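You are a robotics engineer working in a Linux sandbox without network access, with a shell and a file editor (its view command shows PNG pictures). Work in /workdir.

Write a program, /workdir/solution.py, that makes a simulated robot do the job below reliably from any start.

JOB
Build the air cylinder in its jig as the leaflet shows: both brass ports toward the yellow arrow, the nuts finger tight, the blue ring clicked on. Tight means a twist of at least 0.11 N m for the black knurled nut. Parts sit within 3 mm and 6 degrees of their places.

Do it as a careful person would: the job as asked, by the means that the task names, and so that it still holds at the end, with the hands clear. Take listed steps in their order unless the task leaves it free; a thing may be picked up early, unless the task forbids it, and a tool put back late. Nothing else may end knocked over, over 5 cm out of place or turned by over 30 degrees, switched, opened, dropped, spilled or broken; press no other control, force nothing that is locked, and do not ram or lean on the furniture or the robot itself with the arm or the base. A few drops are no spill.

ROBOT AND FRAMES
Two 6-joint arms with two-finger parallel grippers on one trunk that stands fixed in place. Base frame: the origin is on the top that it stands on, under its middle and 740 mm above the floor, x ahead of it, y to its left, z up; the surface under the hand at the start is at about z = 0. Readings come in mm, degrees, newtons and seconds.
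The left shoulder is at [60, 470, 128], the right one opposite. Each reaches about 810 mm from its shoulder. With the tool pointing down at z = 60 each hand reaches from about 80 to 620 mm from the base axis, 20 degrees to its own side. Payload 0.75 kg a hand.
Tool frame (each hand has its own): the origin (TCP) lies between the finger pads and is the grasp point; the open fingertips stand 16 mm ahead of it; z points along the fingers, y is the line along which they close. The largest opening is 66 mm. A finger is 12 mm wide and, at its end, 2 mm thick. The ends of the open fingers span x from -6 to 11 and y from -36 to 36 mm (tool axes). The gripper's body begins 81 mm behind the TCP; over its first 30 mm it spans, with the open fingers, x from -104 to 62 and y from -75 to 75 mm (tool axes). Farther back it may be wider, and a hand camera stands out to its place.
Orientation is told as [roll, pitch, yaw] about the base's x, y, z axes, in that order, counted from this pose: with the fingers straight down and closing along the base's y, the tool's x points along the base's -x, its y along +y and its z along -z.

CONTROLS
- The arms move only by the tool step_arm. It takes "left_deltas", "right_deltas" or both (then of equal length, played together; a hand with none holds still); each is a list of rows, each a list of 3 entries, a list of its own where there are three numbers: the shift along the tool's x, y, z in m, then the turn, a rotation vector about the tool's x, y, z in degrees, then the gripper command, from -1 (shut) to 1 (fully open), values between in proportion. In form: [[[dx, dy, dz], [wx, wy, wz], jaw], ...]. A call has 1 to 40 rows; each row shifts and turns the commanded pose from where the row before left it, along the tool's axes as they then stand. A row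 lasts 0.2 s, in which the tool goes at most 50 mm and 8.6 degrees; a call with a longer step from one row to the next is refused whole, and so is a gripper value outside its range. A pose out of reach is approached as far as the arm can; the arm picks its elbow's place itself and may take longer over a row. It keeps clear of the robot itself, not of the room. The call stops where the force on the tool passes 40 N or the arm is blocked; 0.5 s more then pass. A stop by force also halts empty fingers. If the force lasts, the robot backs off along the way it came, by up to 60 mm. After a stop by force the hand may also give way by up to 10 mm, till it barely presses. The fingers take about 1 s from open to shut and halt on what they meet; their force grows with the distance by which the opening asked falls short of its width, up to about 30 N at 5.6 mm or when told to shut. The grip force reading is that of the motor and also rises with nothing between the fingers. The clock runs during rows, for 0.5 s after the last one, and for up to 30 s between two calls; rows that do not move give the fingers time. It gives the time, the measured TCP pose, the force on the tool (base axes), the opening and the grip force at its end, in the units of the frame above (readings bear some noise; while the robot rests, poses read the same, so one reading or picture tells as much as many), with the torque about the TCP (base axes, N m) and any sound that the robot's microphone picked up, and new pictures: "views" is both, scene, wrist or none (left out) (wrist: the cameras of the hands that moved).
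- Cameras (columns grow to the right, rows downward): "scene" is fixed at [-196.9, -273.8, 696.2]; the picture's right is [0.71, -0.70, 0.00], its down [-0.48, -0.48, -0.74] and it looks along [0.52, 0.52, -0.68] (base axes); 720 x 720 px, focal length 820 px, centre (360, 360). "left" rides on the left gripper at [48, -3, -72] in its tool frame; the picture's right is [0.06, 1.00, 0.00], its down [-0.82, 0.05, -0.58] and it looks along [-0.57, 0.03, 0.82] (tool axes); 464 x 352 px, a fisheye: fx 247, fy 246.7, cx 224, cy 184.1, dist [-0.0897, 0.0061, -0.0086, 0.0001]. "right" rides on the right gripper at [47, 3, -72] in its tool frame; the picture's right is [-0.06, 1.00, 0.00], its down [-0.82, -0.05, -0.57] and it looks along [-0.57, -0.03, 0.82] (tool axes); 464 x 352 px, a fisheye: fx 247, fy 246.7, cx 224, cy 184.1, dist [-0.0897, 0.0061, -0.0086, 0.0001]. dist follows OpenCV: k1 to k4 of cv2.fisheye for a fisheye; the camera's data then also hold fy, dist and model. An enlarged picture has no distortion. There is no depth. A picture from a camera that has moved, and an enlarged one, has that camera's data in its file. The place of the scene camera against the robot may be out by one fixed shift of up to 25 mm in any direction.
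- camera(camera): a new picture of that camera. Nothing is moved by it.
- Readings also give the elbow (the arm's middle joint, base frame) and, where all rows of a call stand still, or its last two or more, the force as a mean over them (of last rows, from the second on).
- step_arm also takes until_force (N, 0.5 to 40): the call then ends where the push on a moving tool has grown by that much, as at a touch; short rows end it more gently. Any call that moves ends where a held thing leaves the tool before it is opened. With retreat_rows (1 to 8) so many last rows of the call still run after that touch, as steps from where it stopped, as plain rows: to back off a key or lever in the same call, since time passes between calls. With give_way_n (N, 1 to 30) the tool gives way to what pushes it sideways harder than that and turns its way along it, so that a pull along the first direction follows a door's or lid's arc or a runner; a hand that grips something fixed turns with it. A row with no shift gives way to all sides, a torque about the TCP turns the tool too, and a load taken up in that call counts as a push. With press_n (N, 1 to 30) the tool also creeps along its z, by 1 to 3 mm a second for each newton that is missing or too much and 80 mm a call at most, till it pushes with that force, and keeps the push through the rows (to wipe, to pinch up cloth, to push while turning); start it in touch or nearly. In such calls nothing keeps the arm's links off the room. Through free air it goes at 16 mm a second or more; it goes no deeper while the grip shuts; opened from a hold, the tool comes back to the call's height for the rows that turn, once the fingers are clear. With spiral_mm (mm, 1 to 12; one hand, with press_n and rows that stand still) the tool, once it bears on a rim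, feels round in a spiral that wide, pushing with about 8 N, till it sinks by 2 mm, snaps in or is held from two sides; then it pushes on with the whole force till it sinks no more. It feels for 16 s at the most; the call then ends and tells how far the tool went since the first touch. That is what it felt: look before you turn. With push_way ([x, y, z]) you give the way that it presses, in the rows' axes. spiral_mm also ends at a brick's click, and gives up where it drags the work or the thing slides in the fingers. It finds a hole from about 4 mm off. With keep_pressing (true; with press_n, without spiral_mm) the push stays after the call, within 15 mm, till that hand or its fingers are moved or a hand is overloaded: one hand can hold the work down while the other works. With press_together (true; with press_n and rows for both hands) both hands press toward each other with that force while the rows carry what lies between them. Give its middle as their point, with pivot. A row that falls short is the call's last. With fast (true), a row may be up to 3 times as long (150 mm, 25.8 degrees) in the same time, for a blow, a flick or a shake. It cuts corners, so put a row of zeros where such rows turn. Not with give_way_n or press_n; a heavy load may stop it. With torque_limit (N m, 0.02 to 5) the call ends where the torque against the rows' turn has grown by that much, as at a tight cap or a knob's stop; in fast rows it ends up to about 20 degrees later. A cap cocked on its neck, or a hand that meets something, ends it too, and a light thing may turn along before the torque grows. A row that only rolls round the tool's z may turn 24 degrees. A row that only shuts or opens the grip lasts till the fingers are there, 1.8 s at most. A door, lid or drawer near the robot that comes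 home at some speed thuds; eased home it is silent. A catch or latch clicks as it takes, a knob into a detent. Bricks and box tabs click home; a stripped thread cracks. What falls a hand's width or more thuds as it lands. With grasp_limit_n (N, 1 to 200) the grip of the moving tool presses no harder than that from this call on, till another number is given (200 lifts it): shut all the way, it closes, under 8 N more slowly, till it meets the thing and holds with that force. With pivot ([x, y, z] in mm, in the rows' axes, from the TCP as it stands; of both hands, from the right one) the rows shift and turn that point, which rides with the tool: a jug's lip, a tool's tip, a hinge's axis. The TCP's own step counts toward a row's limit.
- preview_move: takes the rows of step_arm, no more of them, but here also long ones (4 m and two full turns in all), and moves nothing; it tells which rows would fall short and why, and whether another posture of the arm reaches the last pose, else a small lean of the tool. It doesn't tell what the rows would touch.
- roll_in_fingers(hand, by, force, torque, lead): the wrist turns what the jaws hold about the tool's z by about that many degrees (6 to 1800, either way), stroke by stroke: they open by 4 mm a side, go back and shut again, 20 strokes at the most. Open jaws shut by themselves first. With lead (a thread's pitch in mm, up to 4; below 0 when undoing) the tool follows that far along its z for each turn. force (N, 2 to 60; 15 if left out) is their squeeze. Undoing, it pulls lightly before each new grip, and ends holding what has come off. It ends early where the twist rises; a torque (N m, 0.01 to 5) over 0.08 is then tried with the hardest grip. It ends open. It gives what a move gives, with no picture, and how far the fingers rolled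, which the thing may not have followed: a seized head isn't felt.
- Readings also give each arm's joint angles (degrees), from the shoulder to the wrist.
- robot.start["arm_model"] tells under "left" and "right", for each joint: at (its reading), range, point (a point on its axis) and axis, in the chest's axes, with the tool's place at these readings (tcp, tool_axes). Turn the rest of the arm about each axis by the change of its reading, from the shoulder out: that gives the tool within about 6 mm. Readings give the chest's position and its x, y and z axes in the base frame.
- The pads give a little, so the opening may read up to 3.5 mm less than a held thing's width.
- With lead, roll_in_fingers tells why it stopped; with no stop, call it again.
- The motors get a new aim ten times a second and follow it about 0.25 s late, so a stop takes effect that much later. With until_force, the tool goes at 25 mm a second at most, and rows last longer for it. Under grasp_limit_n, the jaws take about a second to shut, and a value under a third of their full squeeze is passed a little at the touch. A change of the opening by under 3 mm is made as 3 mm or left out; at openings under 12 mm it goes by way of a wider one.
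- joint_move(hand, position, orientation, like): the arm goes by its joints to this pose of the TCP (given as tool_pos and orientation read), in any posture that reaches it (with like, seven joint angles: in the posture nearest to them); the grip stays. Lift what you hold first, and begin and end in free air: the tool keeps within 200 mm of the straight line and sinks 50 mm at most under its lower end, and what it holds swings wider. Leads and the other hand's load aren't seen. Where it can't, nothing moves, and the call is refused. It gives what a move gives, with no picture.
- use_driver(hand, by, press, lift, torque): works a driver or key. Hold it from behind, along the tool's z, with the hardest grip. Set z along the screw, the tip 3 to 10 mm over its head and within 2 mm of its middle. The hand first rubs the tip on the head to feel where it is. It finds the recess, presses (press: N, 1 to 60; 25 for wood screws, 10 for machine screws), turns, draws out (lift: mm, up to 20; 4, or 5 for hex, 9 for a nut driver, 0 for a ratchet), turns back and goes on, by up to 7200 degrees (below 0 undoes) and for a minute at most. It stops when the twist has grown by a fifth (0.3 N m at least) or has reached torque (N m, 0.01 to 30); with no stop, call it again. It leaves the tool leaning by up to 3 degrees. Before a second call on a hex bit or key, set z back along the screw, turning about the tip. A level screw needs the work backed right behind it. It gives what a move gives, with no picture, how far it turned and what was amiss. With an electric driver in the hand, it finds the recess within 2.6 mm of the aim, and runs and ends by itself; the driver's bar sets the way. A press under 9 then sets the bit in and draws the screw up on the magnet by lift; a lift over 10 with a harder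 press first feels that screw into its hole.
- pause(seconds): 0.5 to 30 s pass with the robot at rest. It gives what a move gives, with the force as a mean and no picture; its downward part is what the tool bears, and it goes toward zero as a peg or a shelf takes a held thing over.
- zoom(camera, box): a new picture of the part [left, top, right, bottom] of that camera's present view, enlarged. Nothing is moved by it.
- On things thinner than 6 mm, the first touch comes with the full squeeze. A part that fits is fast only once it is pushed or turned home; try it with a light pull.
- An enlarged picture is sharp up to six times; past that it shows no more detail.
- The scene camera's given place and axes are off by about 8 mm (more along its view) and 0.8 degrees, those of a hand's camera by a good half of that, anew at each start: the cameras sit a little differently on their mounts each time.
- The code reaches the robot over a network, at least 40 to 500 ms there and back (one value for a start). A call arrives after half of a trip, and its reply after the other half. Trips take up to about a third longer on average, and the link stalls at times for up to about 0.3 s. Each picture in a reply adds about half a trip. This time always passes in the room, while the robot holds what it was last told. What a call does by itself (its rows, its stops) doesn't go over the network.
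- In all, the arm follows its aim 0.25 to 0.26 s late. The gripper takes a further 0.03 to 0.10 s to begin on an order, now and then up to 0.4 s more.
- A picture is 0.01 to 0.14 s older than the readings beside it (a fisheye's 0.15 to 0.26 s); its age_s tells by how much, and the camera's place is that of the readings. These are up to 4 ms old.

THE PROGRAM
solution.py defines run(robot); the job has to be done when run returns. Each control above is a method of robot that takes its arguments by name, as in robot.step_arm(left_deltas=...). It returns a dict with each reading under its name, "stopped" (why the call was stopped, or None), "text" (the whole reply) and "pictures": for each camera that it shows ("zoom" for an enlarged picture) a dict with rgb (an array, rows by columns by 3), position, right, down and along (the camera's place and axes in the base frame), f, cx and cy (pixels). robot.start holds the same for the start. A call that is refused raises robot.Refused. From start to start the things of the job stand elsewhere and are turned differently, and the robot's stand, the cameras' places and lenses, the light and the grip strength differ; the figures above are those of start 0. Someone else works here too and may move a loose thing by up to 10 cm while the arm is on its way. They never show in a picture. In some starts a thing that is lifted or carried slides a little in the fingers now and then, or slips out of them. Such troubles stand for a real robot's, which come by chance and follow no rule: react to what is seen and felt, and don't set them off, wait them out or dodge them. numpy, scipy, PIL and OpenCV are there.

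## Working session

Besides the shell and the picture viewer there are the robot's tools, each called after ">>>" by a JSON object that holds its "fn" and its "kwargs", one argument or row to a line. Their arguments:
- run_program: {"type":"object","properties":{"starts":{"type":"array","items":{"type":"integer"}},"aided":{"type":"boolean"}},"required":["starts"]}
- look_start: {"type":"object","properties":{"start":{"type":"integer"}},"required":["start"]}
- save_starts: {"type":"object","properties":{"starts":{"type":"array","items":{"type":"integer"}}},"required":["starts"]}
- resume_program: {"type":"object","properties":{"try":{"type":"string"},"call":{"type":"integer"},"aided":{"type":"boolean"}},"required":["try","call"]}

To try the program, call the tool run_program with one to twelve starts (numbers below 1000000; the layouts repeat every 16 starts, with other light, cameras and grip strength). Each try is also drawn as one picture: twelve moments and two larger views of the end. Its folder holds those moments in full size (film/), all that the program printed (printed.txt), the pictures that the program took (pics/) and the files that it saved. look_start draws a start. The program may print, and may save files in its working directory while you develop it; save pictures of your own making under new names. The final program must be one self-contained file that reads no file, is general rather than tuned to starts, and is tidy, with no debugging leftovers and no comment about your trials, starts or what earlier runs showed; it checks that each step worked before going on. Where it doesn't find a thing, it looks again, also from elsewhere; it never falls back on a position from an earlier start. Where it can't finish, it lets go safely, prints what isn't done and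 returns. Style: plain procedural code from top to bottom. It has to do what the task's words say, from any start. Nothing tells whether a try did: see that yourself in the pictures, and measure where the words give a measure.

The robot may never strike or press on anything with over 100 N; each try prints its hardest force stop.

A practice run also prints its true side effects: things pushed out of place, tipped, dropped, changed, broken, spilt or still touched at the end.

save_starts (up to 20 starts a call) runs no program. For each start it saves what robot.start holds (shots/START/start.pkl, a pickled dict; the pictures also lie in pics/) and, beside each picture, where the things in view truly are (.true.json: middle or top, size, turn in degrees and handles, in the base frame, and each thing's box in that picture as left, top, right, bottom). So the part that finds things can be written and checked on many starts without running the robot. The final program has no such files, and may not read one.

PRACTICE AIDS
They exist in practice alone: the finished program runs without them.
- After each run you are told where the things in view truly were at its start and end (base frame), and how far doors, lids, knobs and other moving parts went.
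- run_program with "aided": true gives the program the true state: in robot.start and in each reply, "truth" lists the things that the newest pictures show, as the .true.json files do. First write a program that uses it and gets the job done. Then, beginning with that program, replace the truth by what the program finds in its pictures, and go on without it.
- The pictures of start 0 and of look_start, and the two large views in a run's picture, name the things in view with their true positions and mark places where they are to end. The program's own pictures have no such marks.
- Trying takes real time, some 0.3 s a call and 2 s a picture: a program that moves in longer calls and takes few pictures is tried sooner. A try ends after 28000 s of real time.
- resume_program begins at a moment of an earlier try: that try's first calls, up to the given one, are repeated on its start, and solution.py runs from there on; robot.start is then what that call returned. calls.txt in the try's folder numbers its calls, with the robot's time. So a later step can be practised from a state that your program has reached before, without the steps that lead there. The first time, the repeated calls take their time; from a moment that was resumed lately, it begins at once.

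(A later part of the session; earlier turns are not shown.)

```bash
cd /workdir && cat src/e_calibrate.py src/f_room.py src/dev_hooks.py dev/build.py dev/x_main.py dev/off.py
```

```text
# ---------------------------------------------------------------- calibrating the arms on the jig

TABLE_X, TABLE_Y = np.arange(15, 630, 3), np.arange(-345, 540, 3)
TABLE = grid(TABLE_X, TABLE_Y, [0])

# The jig's pose, the parts, the x of the leaflet's foot for each y, and each spot's distance from clutter.
WORLD = {"jig": None, "parts": [], "leaflet": np.full(len(TABLE_Y), 420.0),
         "clutter": np.full((len(TABLE_X), len(TABLE_Y)), 100.0)}
SIGHTS = []     # hand, joints, whether the jig or the fingers were seen, their pose in the camera, weights


def note_sight(picture, fixed, pose, spread):
    play = doubts(.35, .35, .12, .12) if fixed else doubts(.1, .3, .2, .2)
    trust = np.linalg.cholesky(inv(spread + np.diag(play ** 2))).T
    SIGHTS.append((picture["hand"], picture["q"], fixed, inv(picture["camera"]) @ pose, trust))


def sight_miss(sight, flaws, jig):
    hand, q, fixed, seen, trust = sight
    expected = inv(true_pose(hand, q, flaws)) @ at(*jig[:2], 0, jig[2]) if fixed else np.eye(4)
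    return trust @ offset(inv(camera_seat(hand, flaws) @ seen) @ expected, np.eye(4))


def calibrate():
    """Finds the flaws of both arms and the jig's place that explain all sights best."""
    size = len(FLAW_SIZE)
    values = np.r_[ARM["left"]["flaws"], ARM["right"]["flaws"], WORLD["jig"][:2, 3], yaw_of(WORLD["jig"])]
    prior = 1 / np.r_[FLAW_SIZE, FLAW_SIZE, 1e4, 1e4, 1e2] ** 2
    for _ in range(3):
        weights, pull = np.diag(prior), -prior * values
        DEV["calib"] = []  #dev
        for sight in SIGHTS:
            index = np.r_[np.arange(size) + size * HANDS.index(sight[0]), -3, -2, -1]
            miss = sight_miss(sight, *np.split(values[index], [size]))
            slopes = np.array([sight_miss(sight, *np.split(values[index] + 1e-6 * unit, [size])) - miss
                               for unit in np.eye(size + 3)]).T / 1e-6
            trust = 1 / np.sqrt(1 + miss @ miss / 50)
            weights[np.ix_(index, index)] += trust * slopes.T @ slopes
            pull[index] -= trust * slopes.T @ miss
            DEV["calib"].append(miss)  #dev
        values = values + np.linalg.solve(weights, pull)
    ARM["left"]["flaws"], ARM["right"]["flaws"] = values[:size], values[size:-3]
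    WORLD["jig"] = at(*values[-3:-1], 0, values[-1])


def sight_jig(picture, guess, doubt):
    """Measures the jig in a picture, up to doubt mm from guess; gives its pose, or None."""
    jig = SHAPES["jig"]
    pose = seek(jig, guess, picture, doubt, doubt / 2, np.array([-1, 0, 1]) * doubt / 8)
    pose = seek(jig, pose, picture, 5, 6, (-2, 0, 2))
    pose, share, spread = fit(jig, pose, [picture], doubts(20, 20, 6, 6), reach=5)
    pose, share, spread = fit(jig, pose, [picture], doubts(20, 20, 6, 6), reach=2)
    arrow = shows(picture, "yellow", carry(pose, [[-50, 0, PLATE_TOP], [50, 0, PLATE_TOP]]))
    dev_print("   jig", picture["hand"], picture["id"], round(share, 2), arrow, offset(pose, guess)[:3].round(1), (offset(pose, guess)[3:] / DEG).round(1))  #dev
    if share < .6 or arrow[1] or np.sqrt(np.diag(spread)[3:]).max() > .6 * DEG:
        return None
    note_sight(picture, True, pose, spread)
    return pose


def blue_plates(picture):
    """Rough poses of the blue plates with a yellow arrow that a picture shows."""
    points = TABLE + [0, 0, PLATE_TOP]
    blue = shows(picture, "blue", points).reshape(len(TABLE_X), -1)
    cover = cv2.blur(blue.astype(np.float32), (39, 39)).ravel()
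    yellow = points[shows(picture, "yellow", points)]
    poses = []
    while cover.max() > .4:
        middle = points[cover.argmax()]
        cover[norm(points - middle, axis=1) < 120] = 0
        arrow = yellow[np.abs(norm(yellow - middle, axis=1) - 50) < 18]
        if len(arrow) > 5:
            away = middle - np.median(arrow, axis=0)
            poses.append(at(*middle[:2], 0, np.arctan2(away[1], away[0])))
    return poses


def jig_picture(robot, hand, pose, margin):
    return photograph(robot, hand, carry(pose, [[a * (56 + margin), b * (60 + margin), 10] for a, b in CORNERS]))


def find_jig(robot, hand, picture):
    for guess in blue_plates(picture):
        close = jig_picture(robot, hand, guess, 20)
        guess = seek(SHAPES["jig"], guess, close, 20, 0, range(-18, 19, 6))
        pose = sight_jig(close, guess, 15)
        if pose is not None:
            WORLD["jig"] = at(*pose[:2, 3], 0, yaw_of(pose))
            return calibrate()


def measure_jig(robot, hand):
    """Adds a sight of the jig from where the hand stands."""
    known = sum(sight[0] == hand for sight in SIGHTS)
    doubt = 40 if known == 0 else 20 if known < 4 else 8
    if sight_jig(jig_picture(robot, hand, WORLD["jig"], .7 * doubt), WORLD["jig"], doubt) is not None:
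        calibrate()


def measure_fingers(robot, hand, gap):
    """Adds a sight of the hand's own fingers."""
    set_jaws(robot, hand, gap)
    tool = tool_pose(hand)
    picture = photograph(robot, hand, carry(tool, grid([-10, 14], [-gap / 2 - 12, gap / 2 + 12], [-10, 18])))
    fingers = dict(picture["fingers"][0], blocks=[])
    picture["fingers"] = (fingers, tool)
    pose = seek(fingers, tool, picture, 5, 10)
    pose, share, spread = fit(fingers, pose, [picture], doubts(5, 5, .5, .5), reach=1.5)
    dev_print("   fingers", hand, round(share, 2), offset(inv(tool) @ pose, np.eye(4))[:3].round(1))  #dev
    if share > .6:
        note_sight(picture, False, pose, spread)
        calibrate()
# ---------------------------------------------------------------- keeping clear

ROOM = {"blocks": [], "rounds": [(0, 0, 0, 52, 0, 115), (-5, 0, 0, 30, 0, 2000)]
        + [(*SHOULDER[hand][:2], 0, radius, 0, top) for hand in HANDS for radius, top in ((130, 25), (70, 190))]}
LEAFLET_LEAN, LEAFLET_TOP, CLUTTER_TOP = .33, 275, 24
PARK = {"left": at(280, 430, 240, -np.pi / 2) @ DOWN, "right": at(260, -400, 240, np.pi / 2) @ DOWN}


def finger_points(gap):
    """Points on the fingers, in the tool frame."""
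    points = []
    for up in np.r_[0:40:4, 40:95:8]:
        flare = min(up, 63)
        across = np.linspace(min(-6, -.4 - .35 * flare), 10 + .25 * flare, 4 + flare // 8)
        points += [[x, side * (gap / 2 + y), 16 - up] for x in across for side in (1, -1)
                   for y in (.09 * up, min(1.8 + .47 * up, 28))]
    return np.array(points)


BODY = np.vstack([grid(np.linspace(-26, 26, 6), np.linspace(-76, 76, 16), [-78]),
                  grid(np.linspace(32, 62, 4), [-10, 0, 10], [-66]),
                  grid(np.linspace(-112, -35, 8), np.linspace(-24, 24, 5), [-96, -140])])


def distance(points, solid):
    """How far the points stay from a shape, taken to reach down to the top; all in the shape's frame."""
    gaps = [np.maximum(np.hypot(points[:, 0] - x, points[:, 1] - y) - radius, points[:, 2] - top).min()
            for x, y, _, radius, _, top in solid["rounds"]]
    for planes in solid["blocks"]:
        planes = planes[planes[:, 2] > -.9]
        gaps.append((points @ planes[:, :3].T + planes[:, 3]).max(1).min())
    return min(gaps)


def standing(but=None):
    """The jig and the parts that no hand holds, as (shape, pose) pairs."""
    return [(SHAPES["jig"], WORLD["jig"])] + [(SHAPES[part["kind"]], part["pose"]) for part in WORLD["parts"]
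                                              if part is not but and part["state"] in ("loose", "fitted")]


def clearance(points, things):
    """How far the points stay from the room, the leaflet, low clutter and the (shape, pose) pairs."""
    gaps = [distance(points, ROOM)]
    beyond = np.interp(points[:, 1], TABLE_Y, WORLD["leaflet"]) + LEAFLET_LEAN * points[:, 2] - points[:, 0]
    gaps.append(np.maximum(beyond, points[:, 2] - LEAFLET_TOP).min())
    low = points[points[:, 2] < CLUTTER_TOP + 20]
    if len(low):
        cells = ((low[:, :2] - TABLE[0, :2]) / 3).round().clip(0, [len(TABLE_X) - 1, len(TABLE_Y) - 1]).astype(int)
        gaps.append(np.maximum(WORLD["clutter"][cells[:, 0], cells[:, 1]], low[:, 2] - CLUTTER_TOP).min())
    middle, size = points[:, :2].mean(0), np.ptp(points[:, :2], axis=0).max()
    for solid, pose in things:
        if norm(pose[:2, 3] - middle) < size + 140:
            gaps.append(distance(carry(inv(pose), points), solid))
    return min(gaps)


def hand_points(hand):
    """Points on a gripper and on what it holds, in the tool frame."""
    points = [finger_points(ARM[hand]["gap"]), BODY]
    if ARM[hand]["held"]:
        part = ARM[hand]["held"]
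        points.append(carry(part["in hand"], SHAPES[part["kind"]]["edges"][:, :3]))
    return np.vstack(points)


def highest(hand, pose, height):
    """The joints for pose, raised as near to that height as the arm gets."""
    for lift in np.arange(max(height - pose[2, 3], 0), -10, -10).clip(0):
        q = joints_for(hand, raised(pose, lift))
        if q is not None:
            return q


def travel(robot, hand, goal, pace=30.0, margin=22.0):
    """Goes up, across and down to a true pose, high enough to clear all that is known."""
    level = [true_pose(hand, q) for q in [ARM[hand]["q"]] + way_to(hand, goal, pace)]
    points, things = hand_points(hand), standing() if WORLD["jig"] is not None else []
    routes = []
    for height in np.arange(min(level[0][2, 3], goal[2, 3]), 330, 20):
        joints = [q for q in (highest(hand, pose, height) for pose in level) if q is not None]
        room = [clearance(carry(true_pose(hand, q), points), things) for q in joints]
        routes.append((min(min(room), margin) - height / 1000, joints))
        if min(room) >= margin:
            break
    room, joints = max(routes, key=lambda route: route[0])
    dev_print("   travel", hand, goal[:3, 3].round(), "top", true_pose(hand, joints[len(joints) // 2])[2, 3].round(), "room", round(room, 1))  #dev
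    up = way_to(hand, true_pose(hand, joints[0]), pace) if true_pose(hand, joints[0])[2, 3] > level[0][2, 3] + 3 else []
    down = way_to(hand, goal, pace / 2, joints[-1]) if true_pose(hand, joints[-1])[2, 3] > goal[2, 3] + 3 else []
    freely(follow(robot, hand, up + up[-1:] + joints[1:] + joints[-1:] + down, shiver=True))


def park(robot, hand):
    if norm(tool_pose(hand)[:3, 3] - PARK[hand][:3, 3]) > 40:
        travel(robot, hand, PARK[hand], 40)


def make_way(robot, hand):
    """Takes the other hand out of the way."""
    park(robot, HANDS[1 - HANDS.index(hand)])


def unbend(robot, hand):
    """Leads an arm away from the straight elbow, where straight moves may turn it inside out."""
    outward = ARM[hand]["q"][0]
    for reach in (380, 300, 230):
        if ARM[hand]["q"][2] < 35 * DEG:
            pose = at(*SHOULDER[hand][:2], 250, outward) @ at(reach, yaw=-outward) @ DOWN
            like = np.insert(inverse(hand, pose) * MIRROR[hand] / DEG, 2, 0)
            take_readings(robot.joint_move(hand=hand, position=pose[:3, 3].tolist(), orientation=[0, 0, 0],
                                           like=like.tolist()))
            ARM[hand]["command"] = pose


def vantage(hand, target, distance, roll=0.0, lean=0.0, bearing=0.0):
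    """A tool pose that looks at a point, leaning outward as far as the reach calls for.

    roll and bearing (degrees) count from the direction in which the arm stretches; lean (degrees)
    tips the tool toward that bearing.
    """
    outward = np.arctan2(*(target - SHOULDER[hand])[1::-1])
    for more in (0, 10, 20, 30, 40, -10, -20):
        pose = (at(*target, outward) @ turn(1, -more * DEG) @ turn(2, bearing * DEG) @ turn(1, -lean * DEG)
                @ turn(2, (roll - bearing) * DEG) @ DOWN @ at(15, 0, -distance))
        if joints_for(hand, pose) is not None and pose[2, 3] > 170 and clearance(carry(pose, BODY), []) > 25:
            return pose
SHOTS, DEV = [], {}
np.set_printoptions(suppress=True, linewidth=200)
def dev_print(*a):
    line = f"[{DEV.get('t',0):.0f}] " + " ".join(str(x) for x in a)
    if DEV.get("live"): open("log.txt", "a").write(line + "\n")
    elif not DEV.get("quiet"): print(line)
def dev_marks(pictures):
    for p in pictures:
        if "marks" in p and "id" in p and p["id"] < len(SHOTS): SHOTS[p["id"]].setdefault("marks", []).append(p.pop("marks"))
def dev_call(hand, reply, options):
    if reply["stopped"] or options:
        extra = [l for l in reply["text"].split("\n") if not l.startswith(("left_", "right_", "chest", "time"))]
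        dev_print("   call", hand, options, "F", reply[hand + "_contact_force"], "gap", reply[hand + "_finger_gap"], tool_pose(hand)[:3, 3].round(1), " | ".join(extra))
def dev_save(extra=None):
    shots = [dict(s, rgb=cv2.imencode(".png", s["rgb"])[1]) for s in SHOTS]
    pickle.dump(dict(shots=shots, arm=ARM, world=globals().get("WORLD"), dev={k: v for k, v in DEV.items() if k != "reply"}, extra=extra), open("log.pkl", "wb"))
class Counted:
    def __init__(self, robot): self.robot, self.start, self.Refused = robot, robot.start, robot.Refused
    def __getattr__(self, name):
        f = getattr(self.robot, name)
        def call(**k):
            DEV["calls"] = DEV.get("calls", 0) + 1
            r = f(**k)
            if "truth" in r: DEV["truth"] = r["truth"]
            return r
        return call
def dev_snap(name):
    pickle.dump((ARM, WORLD, SIGHTS, DEV.get("calls")), open(f"snap_{name}.pkl", "wb")); dev_print("SNAP", name, "call", DEV.get("calls"))
def dev_resume(path):
    arm, world, sights, calls = pickle.load(open(path, "rb")); ARM.update(arm); WORLD.update(world); SIGHTS[:] = sights; DEV.update(live=True, calls=calls)
"""build.py final | dev [extra.py] : concatenates src/[a-z]_*.py into solution.py"""
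import sys, glob, re
def source(mode, extra=None):
    parts=[open(f).read().rstrip('\n') for f in sorted(glob.glob('/workdir/src/[a-z]_*.py'))]
    if mode=='dev':
        parts.append(open('/workdir/src/dev_hooks.py').read())
        if extra: parts.append(open(extra).read())
        return '\n\n\n'.join(parts)
    s='\n\n\n'.join(parts)
    return '\n'.join(l for l in s.split('\n') if not l.rstrip().endswith('#dev'))+'\n'
if __name__=='__main__':
    s=source(sys.argv[1],sys.argv[2] if len(sys.argv)>2 else None); compile(s,'solution.py','exec'); open('/workdir/solution.py','w').write(s); print(len(s.split('\n')),'lines')
def run(robot):
    robot = Counted(robot); wake(robot)
    WORLD["parts"] = [dict(kind=k, pose=None, state="lost") for k in KINDS for _ in range(4 if k == "nut" else 1)]
    try:
        survey(robot); WORLD["work"] = raised(WORLD["jig"], PLATE_TOP); dev_snap("survey")
        for part in WORLD["parts"][:4]:
            fit_part(robot, part); dev_snap(part["kind"].replace(" ", ""))
    except Trouble as e: print("Trouble", e)
    finally:
        dev_save(dict(ids=DEV.get("ids"), sights=SIGHTS, start=robot.start))
"""offline helpers: exec the dev source into this namespace"""
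import sys; sys.path.insert(0,'/workdir/dev')
from build import source
from mont import mont
exec(source('dev'))
def rebuild(s,i=None):
    p=dict(s); p.pop('marks',None)
    if p['rgb'].ndim<3: p['rgb']=cv2.imdecode(p['rgb'],1)
    p['log']=cv2.GaussianBlur(np.log(p['rgb'].astype(np.float32)+20),(0,0),.7)
    SHOTS.append({}); p['id']=len(SHOTS)-1
    return locate(p)
def load(run):
    import glob
    L=pickle.load(open(glob.glob(f'/workdir/runs/{run}*/log.pkl')[0] if '/' not in run else run,'rb')); ARM.update(L['arm'])
    if L['world']: WORLD.update(L['world'])
    return L
def draw(p,marks=None,z=1,text=None):
    rgb=p['rgb'] if p['rgb'].ndim==3 else cv2.imdecode(p['rgb'],1)
    im=cv2.resize(np.ascontiguousarray(rgb[...,::-1]),None,fx=z,fy=z,interpolation=cv2.INTER_CUBIC)
    for px,ok in (marks if marks is not None else SHOTS[p['id']].get('marks',[])[-1:]):
        for (u,v),o in zip(px,ok): cv2.circle(im,(int((u+.5)*z*16-8),int((v+.5)*z*16-8)),14,(255,0,255) if o else (0,0,255),-1,cv2.LINE_AA,4)
    if text: cv2.putText(im,text,(4,16),0,.55,(0,255,255),1,cv2.LINE_AA)
    return im
```

```bash
cd /workdir && cat src/g_survey.py src/h_plan.py
```

```text
# ---------------------------------------------------------------- finding the things

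ROWS = {"left": (120, 280, 440), "right": (-40, -200)}
COLUMNS, TILE = (120, 300, 480), 105
KINDS = ("end cap", "barrel", "piston", "front cap", "ring", "nut")
FACE = {"end cap": (12, 29), "barrel": (21.7, 64), "piston": (14, 17), "front cap": (21, 29),
        "nut": (5.7, 16), "ring": (11, 9)}      # radius and height of a circle on each part's upper face
PORT_HEIGHT = {"end cap": 14, "front cap": 17}
SURE = .55                                      # the share of a part's edges that must be found


def look_down_at(robot, hand, x, y, yaw, height=250):
    """Brings the camera over a spot of the top; gives False where it cannot get there."""
    outward = np.arctan2(y - SHOULDER[hand][1], x - SHOULDER[hand][0])
    pose = vantage(hand, np.array([x, y, 0.0]), height, wrap(yaw * DEG - outward) / DEG)
    if pose is not None:
        travel(robot, hand, pose, 40)
    return pose is not None


def wide_picture(robot, hand):
    return enlarge(robot, hand, 110, 0, 340, 230)


def tile_picture(robot, hand, x, y):
    return photograph(robot, hand, grid([x - TILE, x + TILE], [y - TILE, y + TILE], [0]))


def learn_arm(robot, hand):
    """Calibrates an arm by looking at the jig from several sides, and at its own fingers."""
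    for view in ((0, 0, 0), (110, 0, 0), (-110, 0, 0), (-40, 22, -80), (0, 22, 0), (40, 22, 80)):
        pose = vantage(hand, WORLD["jig"][:3, 3], 215, *view)
        if pose is not None:
            travel(robot, hand, pose, 40)
            measure_jig(robot, hand)
    if sum(sight[0] == hand for sight in SIGHTS) < 3:
        raise Trouble(f"the {hand} camera cannot make out the jig")
    for gap in (20, WIDEST):
        measure_fingers(robot, hand, gap)


def first_look(robot):
    """Finds the jig, calibrates both arms and gives pictures of the whole top."""
    for hand in HANDS:
        unbend(robot, hand)
    make_way(robot, "left")
    for x, y in ((260, 150), (300, 30), (200, 100), (300, 300)):
        if WORLD["jig"] is None and look_down_at(robot, "left", x, y, -90):
            find_jig(robot, "left", wide_picture(robot, "left"))
    if WORLD["jig"] is None:
        raise Trouble("the jig is nowhere to be seen")
    pictures = []
    for hand, yaw in zip(HANDS, (-90, 90)):
        make_way(robot, hand)
        learn_arm(robot, hand)
        for y in ROWS[hand]:
            if look_down_at(robot, hand, COLUMNS[1], y + 20 * np.sign(yaw), yaw):
                if abs(y - WORLD["jig"][1, 3]) > 100:
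                    measure_jig(robot, hand)
                pictures += [tile_picture(robot, hand, x, y) for x in COLUMNS] + [wide_picture(robot, hand)]
    return [locate(picture) for picture in pictures]


def map_leaflet(pictures):
    """Notes for each y where the green top ends at the leaflet's foot."""
    green = np.any([shows(picture, "green", TABLE) & in_view(picture, TABLE) for picture in pictures], axis=0)
    green = cv2.morphologyEx(green.reshape(len(TABLE_X), -1).astype(np.uint8), cv2.MORPH_OPEN, np.ones((5, 5)))
    ends = np.maximum((green * TABLE_X[:, None]).max(0), 380).astype(np.float32)[None]
    ends = cv2.morphologyEx(ends, cv2.MORPH_CLOSE, np.ones((1, 41)))
    WORLD["leaflet"] = cv2.erode(ends, np.ones((1, 5)))[0]


def open_top():
    """For each spot of the top, whether a part could stand there."""
    beside = np.abs(carry(inv(WORLD["jig"]), TABLE)[:, :2]) - [56, 60]
    free = (beside.max(1) > 3) & (TABLE[:, 0] < np.interp(TABLE[:, 1], TABLE_Y, WORLD["leaflet"]))
    for x, y, _, radius, _, _ in ROOM["rounds"]:
        free &= np.hypot(TABLE[:, 0] - x, TABLE[:, 1] - y) > radius - 15
    return free


def map_clutter(pictures):
    """Notes how far each spot is from the low things that are neither the jig nor a part."""
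    things = standing()
    seen = np.array([in_view(picture, TABLE, things) for picture in pictures])
    green = np.array([shows(picture, "green", TABLE) for picture in pictures])
    clutter = seen.any(0) & ~(seen & green).any(0) & open_top()
    for solid, pose in things[1:]:
        clutter &= norm(TABLE - pose[:3, 3], axis=1) > np.abs(solid["edges"][:, :2]).max() * 1.3 + 4
    clutter = cv2.morphologyEx(clutter.reshape(len(TABLE_X), -1).astype(np.uint8), cv2.MORPH_OPEN, np.ones((7, 7)))
    WORLD["clutter"] = 3 * cv2.distanceTransform(1 - clutter, cv2.DIST_L2, 5) - 2


def has_colour(kind, pose, picture, others):
    """Whether the part's upper face has its colour in the picture."""
    radius, height = FACE[kind]
    points = carry(pose, circle(radius, height, 24)[:, :3])
    points = points[in_view(picture, points, [(SHAPES[kind], pose), *others])]
    if len(points) < 6:
        return False
    share = {colour: shows(picture, colour, points).mean() for colour in colours(picture)}
    if kind == "ring":
        return share["blue"] > .5
    if kind == "nut":
        return share["dark"] > .6
    return share["bare"] + share["blue"] + share["yellow"] < .5


def measure(kind, guess, picture, level, others, height=1.5):
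    """A standing part's pose in a picture, within level mm of guess, and how well it fits (0 to 1)."""
    solid, square = SHAPES[kind], kind.endswith("cap")
    pose = seek(solid, guess, picture, level, 0, (-8, -4, 0, 4, 8) if square else (0,), others)
    pose, share, _ = fit(solid, pose, [picture], doubts(4, height, .3, 6 * square), others, reach=2)
    return pose, share * has_colour(kind, pose, picture, others)


def clearest(kind, pose, pictures, others):
    """The pictures that show most of a part standing at pose, best first."""
    def worth(picture):
        edges = seen_edges(SHAPES[kind], pose, picture["eye"], (picture["fingers"], *others))
        count = inside(picture, project(picture, carry(pose, edges[:, :3]))).sum()
        return count * (picture["f"] / norm(pose[:3, 3] - picture["eye"])) ** .3
    return sorted((picture for picture in pictures if worth(picture) > 20), key=worth, reverse=True)


def hunt(kind, pictures, free):
    """The poses at which the pictures show such a part on the free spots, the surest first."""
    solid, others = SHAPES[kind], standing()
    for other, pose in others[1:]:
        free = free & (norm(TABLE - pose[:3, 3], axis=1) > other["edges"][:, 0].max() + solid["edges"][:, 0].max() - 4)
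    spots = TABLE[free]
    tops = spots + [0, 0, FACE[kind][1]]
    seen = np.array([in_view(picture, tops, others) for picture in pictures])
    bare = np.array([shows(picture, "bare", tops) for picture in pictures]) & seen
    likely = seen.sum(0) > bare.sum(0) * (0 if kind == "ring" else 2)
    if kind == "ring":
        blue = np.any([shows(picture, "blue", tops) for picture in pictures], axis=0)
        likely &= norm(spots[:, None] - spots[blue][::3], axis=2).min(1, initial=99) < 12
    spots, seen = spots[likely], seen[:, likely]
    yaws = np.arange(0, 90, 10) * DEG if kind.endswith("cap") else [0]
    total, count = np.zeros((2, len(yaws), len(spots)))
    blocks = (spots // 60) @ [100, 1, 0]
    for block, (k, yaw) in itertools.product(np.unique(blocks), enumerate(yaws)):
        here = blocks == block
        for picture, views in zip(pictures, seen):
            if views[here].any():
                merit, number = likeness(solid, turn(2, yaw), spots[here], picture, 3, others)
                total[k, here] += merit * views[here]
                count[k, here] += number * views[here]
    merits = total / (count + 30)
    found = []
    for _ in range(8 if kind == "nut" else 3):
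        if not merits.size or merits.max() < .1:
            break
        k, index = np.unravel_index(merits.argmax(), merits.shape)
        guess = at(*spots[index], yaws[k])
        tries = [measure(kind, guess, picture, 4, others) for picture in clearest(kind, guess, pictures, others)[:2]]
        pose, share = max(tries, key=lambda result: result[1], default=(guess, 0))
        dev_print("   hunt", kind, spots[index][:2], "merit", merits.max().round(2), "share", np.round([t[1] for t in tries], 2))  #dev
        if share > SURE and merits.max() > .18:
            found.append((share + merits.max(), at(*pose[:2, 3], 0, yaw_of(pose))))
        merits[:, norm(spots - spots[index], axis=1) < 15] = 0
    return [pose for _, pose in sorted(found, key=lambda result: -result[0])]


def find_parts(pictures, free):
    """Gives a pose to the parts that have none, where the pictures show them."""
    for kind in KINDS:
        missing = [part for part in WORLD["parts"] if part["kind"] == kind and part["state"] == "lost"]
        for part, pose in zip(missing, hunt(kind, pictures, free) if missing else []):
            part.update(pose=pose, state="loose", port=not kind.endswith("cap"))


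def find_port(part, pictures):
    """Turns a cap's frame so that its brass port is toward -x, if the pictures show the port."""
    patch = grid([-29.5, -31], np.arange(-6, 6.1, 1.5), PORT_HEIGHT[part["kind"]] + np.arange(-6, 6.1, 1.5))
    others, counts = standing(), []
    for k in range(4):
        points = carry(part["pose"] @ turn(2, k * np.pi / 2), patch)
        counts.append(max((shows(picture, "yellow", points) & in_view(picture, points, others)).sum()
                          for picture in pictures))
    dev_print("   port", part["kind"], counts)  #dev
    if max(counts) >= 10 + 3 * sorted(counts)[-2]:
        part.update(pose=part["pose"] @ turn(2, np.argmax(counts) * np.pi / 2), port=True)


def survey(robot):
    """Finds the jig and the parts."""
    pictures = first_look(robot)
    DEV["ids"] = [p["id"] for p in pictures]  #dev
    map_leaflet(pictures)
    find_parts(pictures, open_top())
    map_clutter(pictures)
    for part in WORLD["parts"]:
        if part["state"] == "loose" and not part["port"]:
            find_port(part, pictures)
    dev_print("survey", [(p["kind"], p["pose"][:2, 3].round().tolist(), p["port"]) if p["state"] == "loose" else None for p in WORLD["parts"]])  #dev
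# ---------------------------------------------------------------- choosing hands and grasps

# For each part: where the fingers take it (how far aside of its axis, and how high), its width
# there, the opening to come with, and the directions (degrees) from which it can be taken.
GRASPS = {"end cap": (ROD_OUT, 62, 50, 66, (0, 90, 180, 270)), "barrel": (0, 54, 46, 62, (0,)),
          "piston": (0, 92, 16, 36, (0,)), "front cap": (0, 16, 58, 66, (0, 180)),
          "nut": (0, 9, 16, 30, (0,)), "ring": (0, 7.5, 26, 38, (0,))}
PAD = at(2.5, 0, 9)     # where the fingers hold, in the tool frame
TALL = {kind: SHAPES[kind]["edges"][:, 2].max() for kind in KINDS}
LEANS = (0, 10, -10, 20, -20, 30, -30)


def holds(kind, leans):
    """The poses of the tool in a part's frame at which it can hold the part, each with its cost."""
    aside, height, _, _, bearings = GRASPS[kind]
    pad = at(0, 0, PAD[2, 3]) if kind == "nut" else PAD
    for bearing, lean, side in itertools.product(bearings, leans, (1, -1) if aside else (1,)):
        hold = (turn(2, bearing * DEG) @ at(-side * aside, 0, height) @ turn(1, lean * DEG) @ DOWN @ inv(pad))
        hold = raised(hold, max(0, 1.5 - carry(hold, [[-3, 0, 16], [10, 0, 16]])[:, 2].min()))
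        if distance(carry(hold, BODY), SHAPES[kind]) > 8:
            yield hold, .2 * abs(lean) + .5 * (bearing != 0) + 2 * (side < 0)


def turns(kind, pose):
    """The poses that are all the same for a part at pose."""
    return [pose] if kind.endswith("cap") else [pose @ turn(2, k * 15 * DEG) for k in range(24)]


def comfort(hand, tool, lift, points, things):
    """How good a pose is for working at, and for rising from by lift; None if it will not do."""
    joints = [joints_for(hand, pose) for pose in (tool, raised(tool, lift))]
    if any(q is None for q in joints):
        return None
    spare = min(np.r_[q - JOINT_LOW, JOINT_HIGH - q].min() for q in joints) / DEG
    bend = min(q[2] for q in joints) / DEG
    if spare < 4 or bend < 33:
        return None
    room = clearance(carry(tool, points), things)
    return None if room < 1 else 6 * np.log(min(room, 12)) + min(bend, 55) / 8 - abs(joints[0][5]) / 2


def best_of(hand, hold, poses, rise, points, things):
    """The comfort and the pose of the best of a part's poses; rise is the height its foot must reach."""
    scores = [(comfort(hand, pose @ hold, rise - pose[2, 3], points, things), pose) for pose in poses]
    return max((score for score in scores if score[0] is not None), key=lambda score: score[0], default=None)


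def hover_lift(kind, hold):
    """How far a hand must rise from its hold for the fingertips to be well over the part."""
    return TALL[kind] + 14 - carry(hold, [4, 0, 16])[2]


def plan(part, start, goals, rise, leans, hands=HANDS):
    """The best way to take a part from start to one of the goal poses, or None.

    Gives the hand, the tool's pose in the part's frame and the part's poses at both ends.
    """
    kind, things, ways = part["kind"], standing(part), []
    width, opening = GRASPS[kind][2:4]
    taking, leaving = (np.vstack([finger_points(gap), BODY]) for gap in (opening, min(width + 8, WIDEST)))
    for hand, (hold, cost) in itertools.product(hands, holds(kind, leans)):
        if ways and cost > 4 + min(way[1] for way in ways):
            continue
        first = best_of(hand, hold, turns(kind, start), hover_lift(kind, hold), taking, things)
        last = first and best_of(hand, hold, goals, rise, leaving, things)
        if last:
            ways.append((first[0] + last[0] - cost, cost, hand, hold, first[1], last[1]))
    return max(ways, key=lambda way: way[0])[2:] if ways else None


def free_spots(part, near):
    """Roomy spots of the top for setting a part down, the handiest first."""
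    spots = grid(np.arange(110, 420, 30), np.arange(-150, 400, 30), [5])
    things, size = standing(part), SHAPES[part["kind"]]["edges"][:, 0].max()
    room = np.array([clearance(spot + circle(size, 0, 8)[:, :3], things) for spot in spots])
    cost = norm(spots[:, :2] - near[:2, 3], axis=1) / 12 - room.clip(max=55)
    return [at(*spots[k, :2]) for k in np.argsort(cost) if room[k] > 12]


def plan_relay(part, goals, rise, leans):
    """A way to a spot of the top from which the part can go straight to its goal, or None."""
    for spot in free_spots(part, WORLD["jig"])[:40]:
        poses = [spot @ turn(2, yaw * DEG) for yaw in ((0, 90, 45, 135) if part["kind"].endswith("cap") else (0,))]
        for pose in poses:
            way = plan(part, part["pose"], turns(part["kind"], pose), 25, LEANS)
            if way and plan(part, pose, goals, rise, leans):
                return way
```

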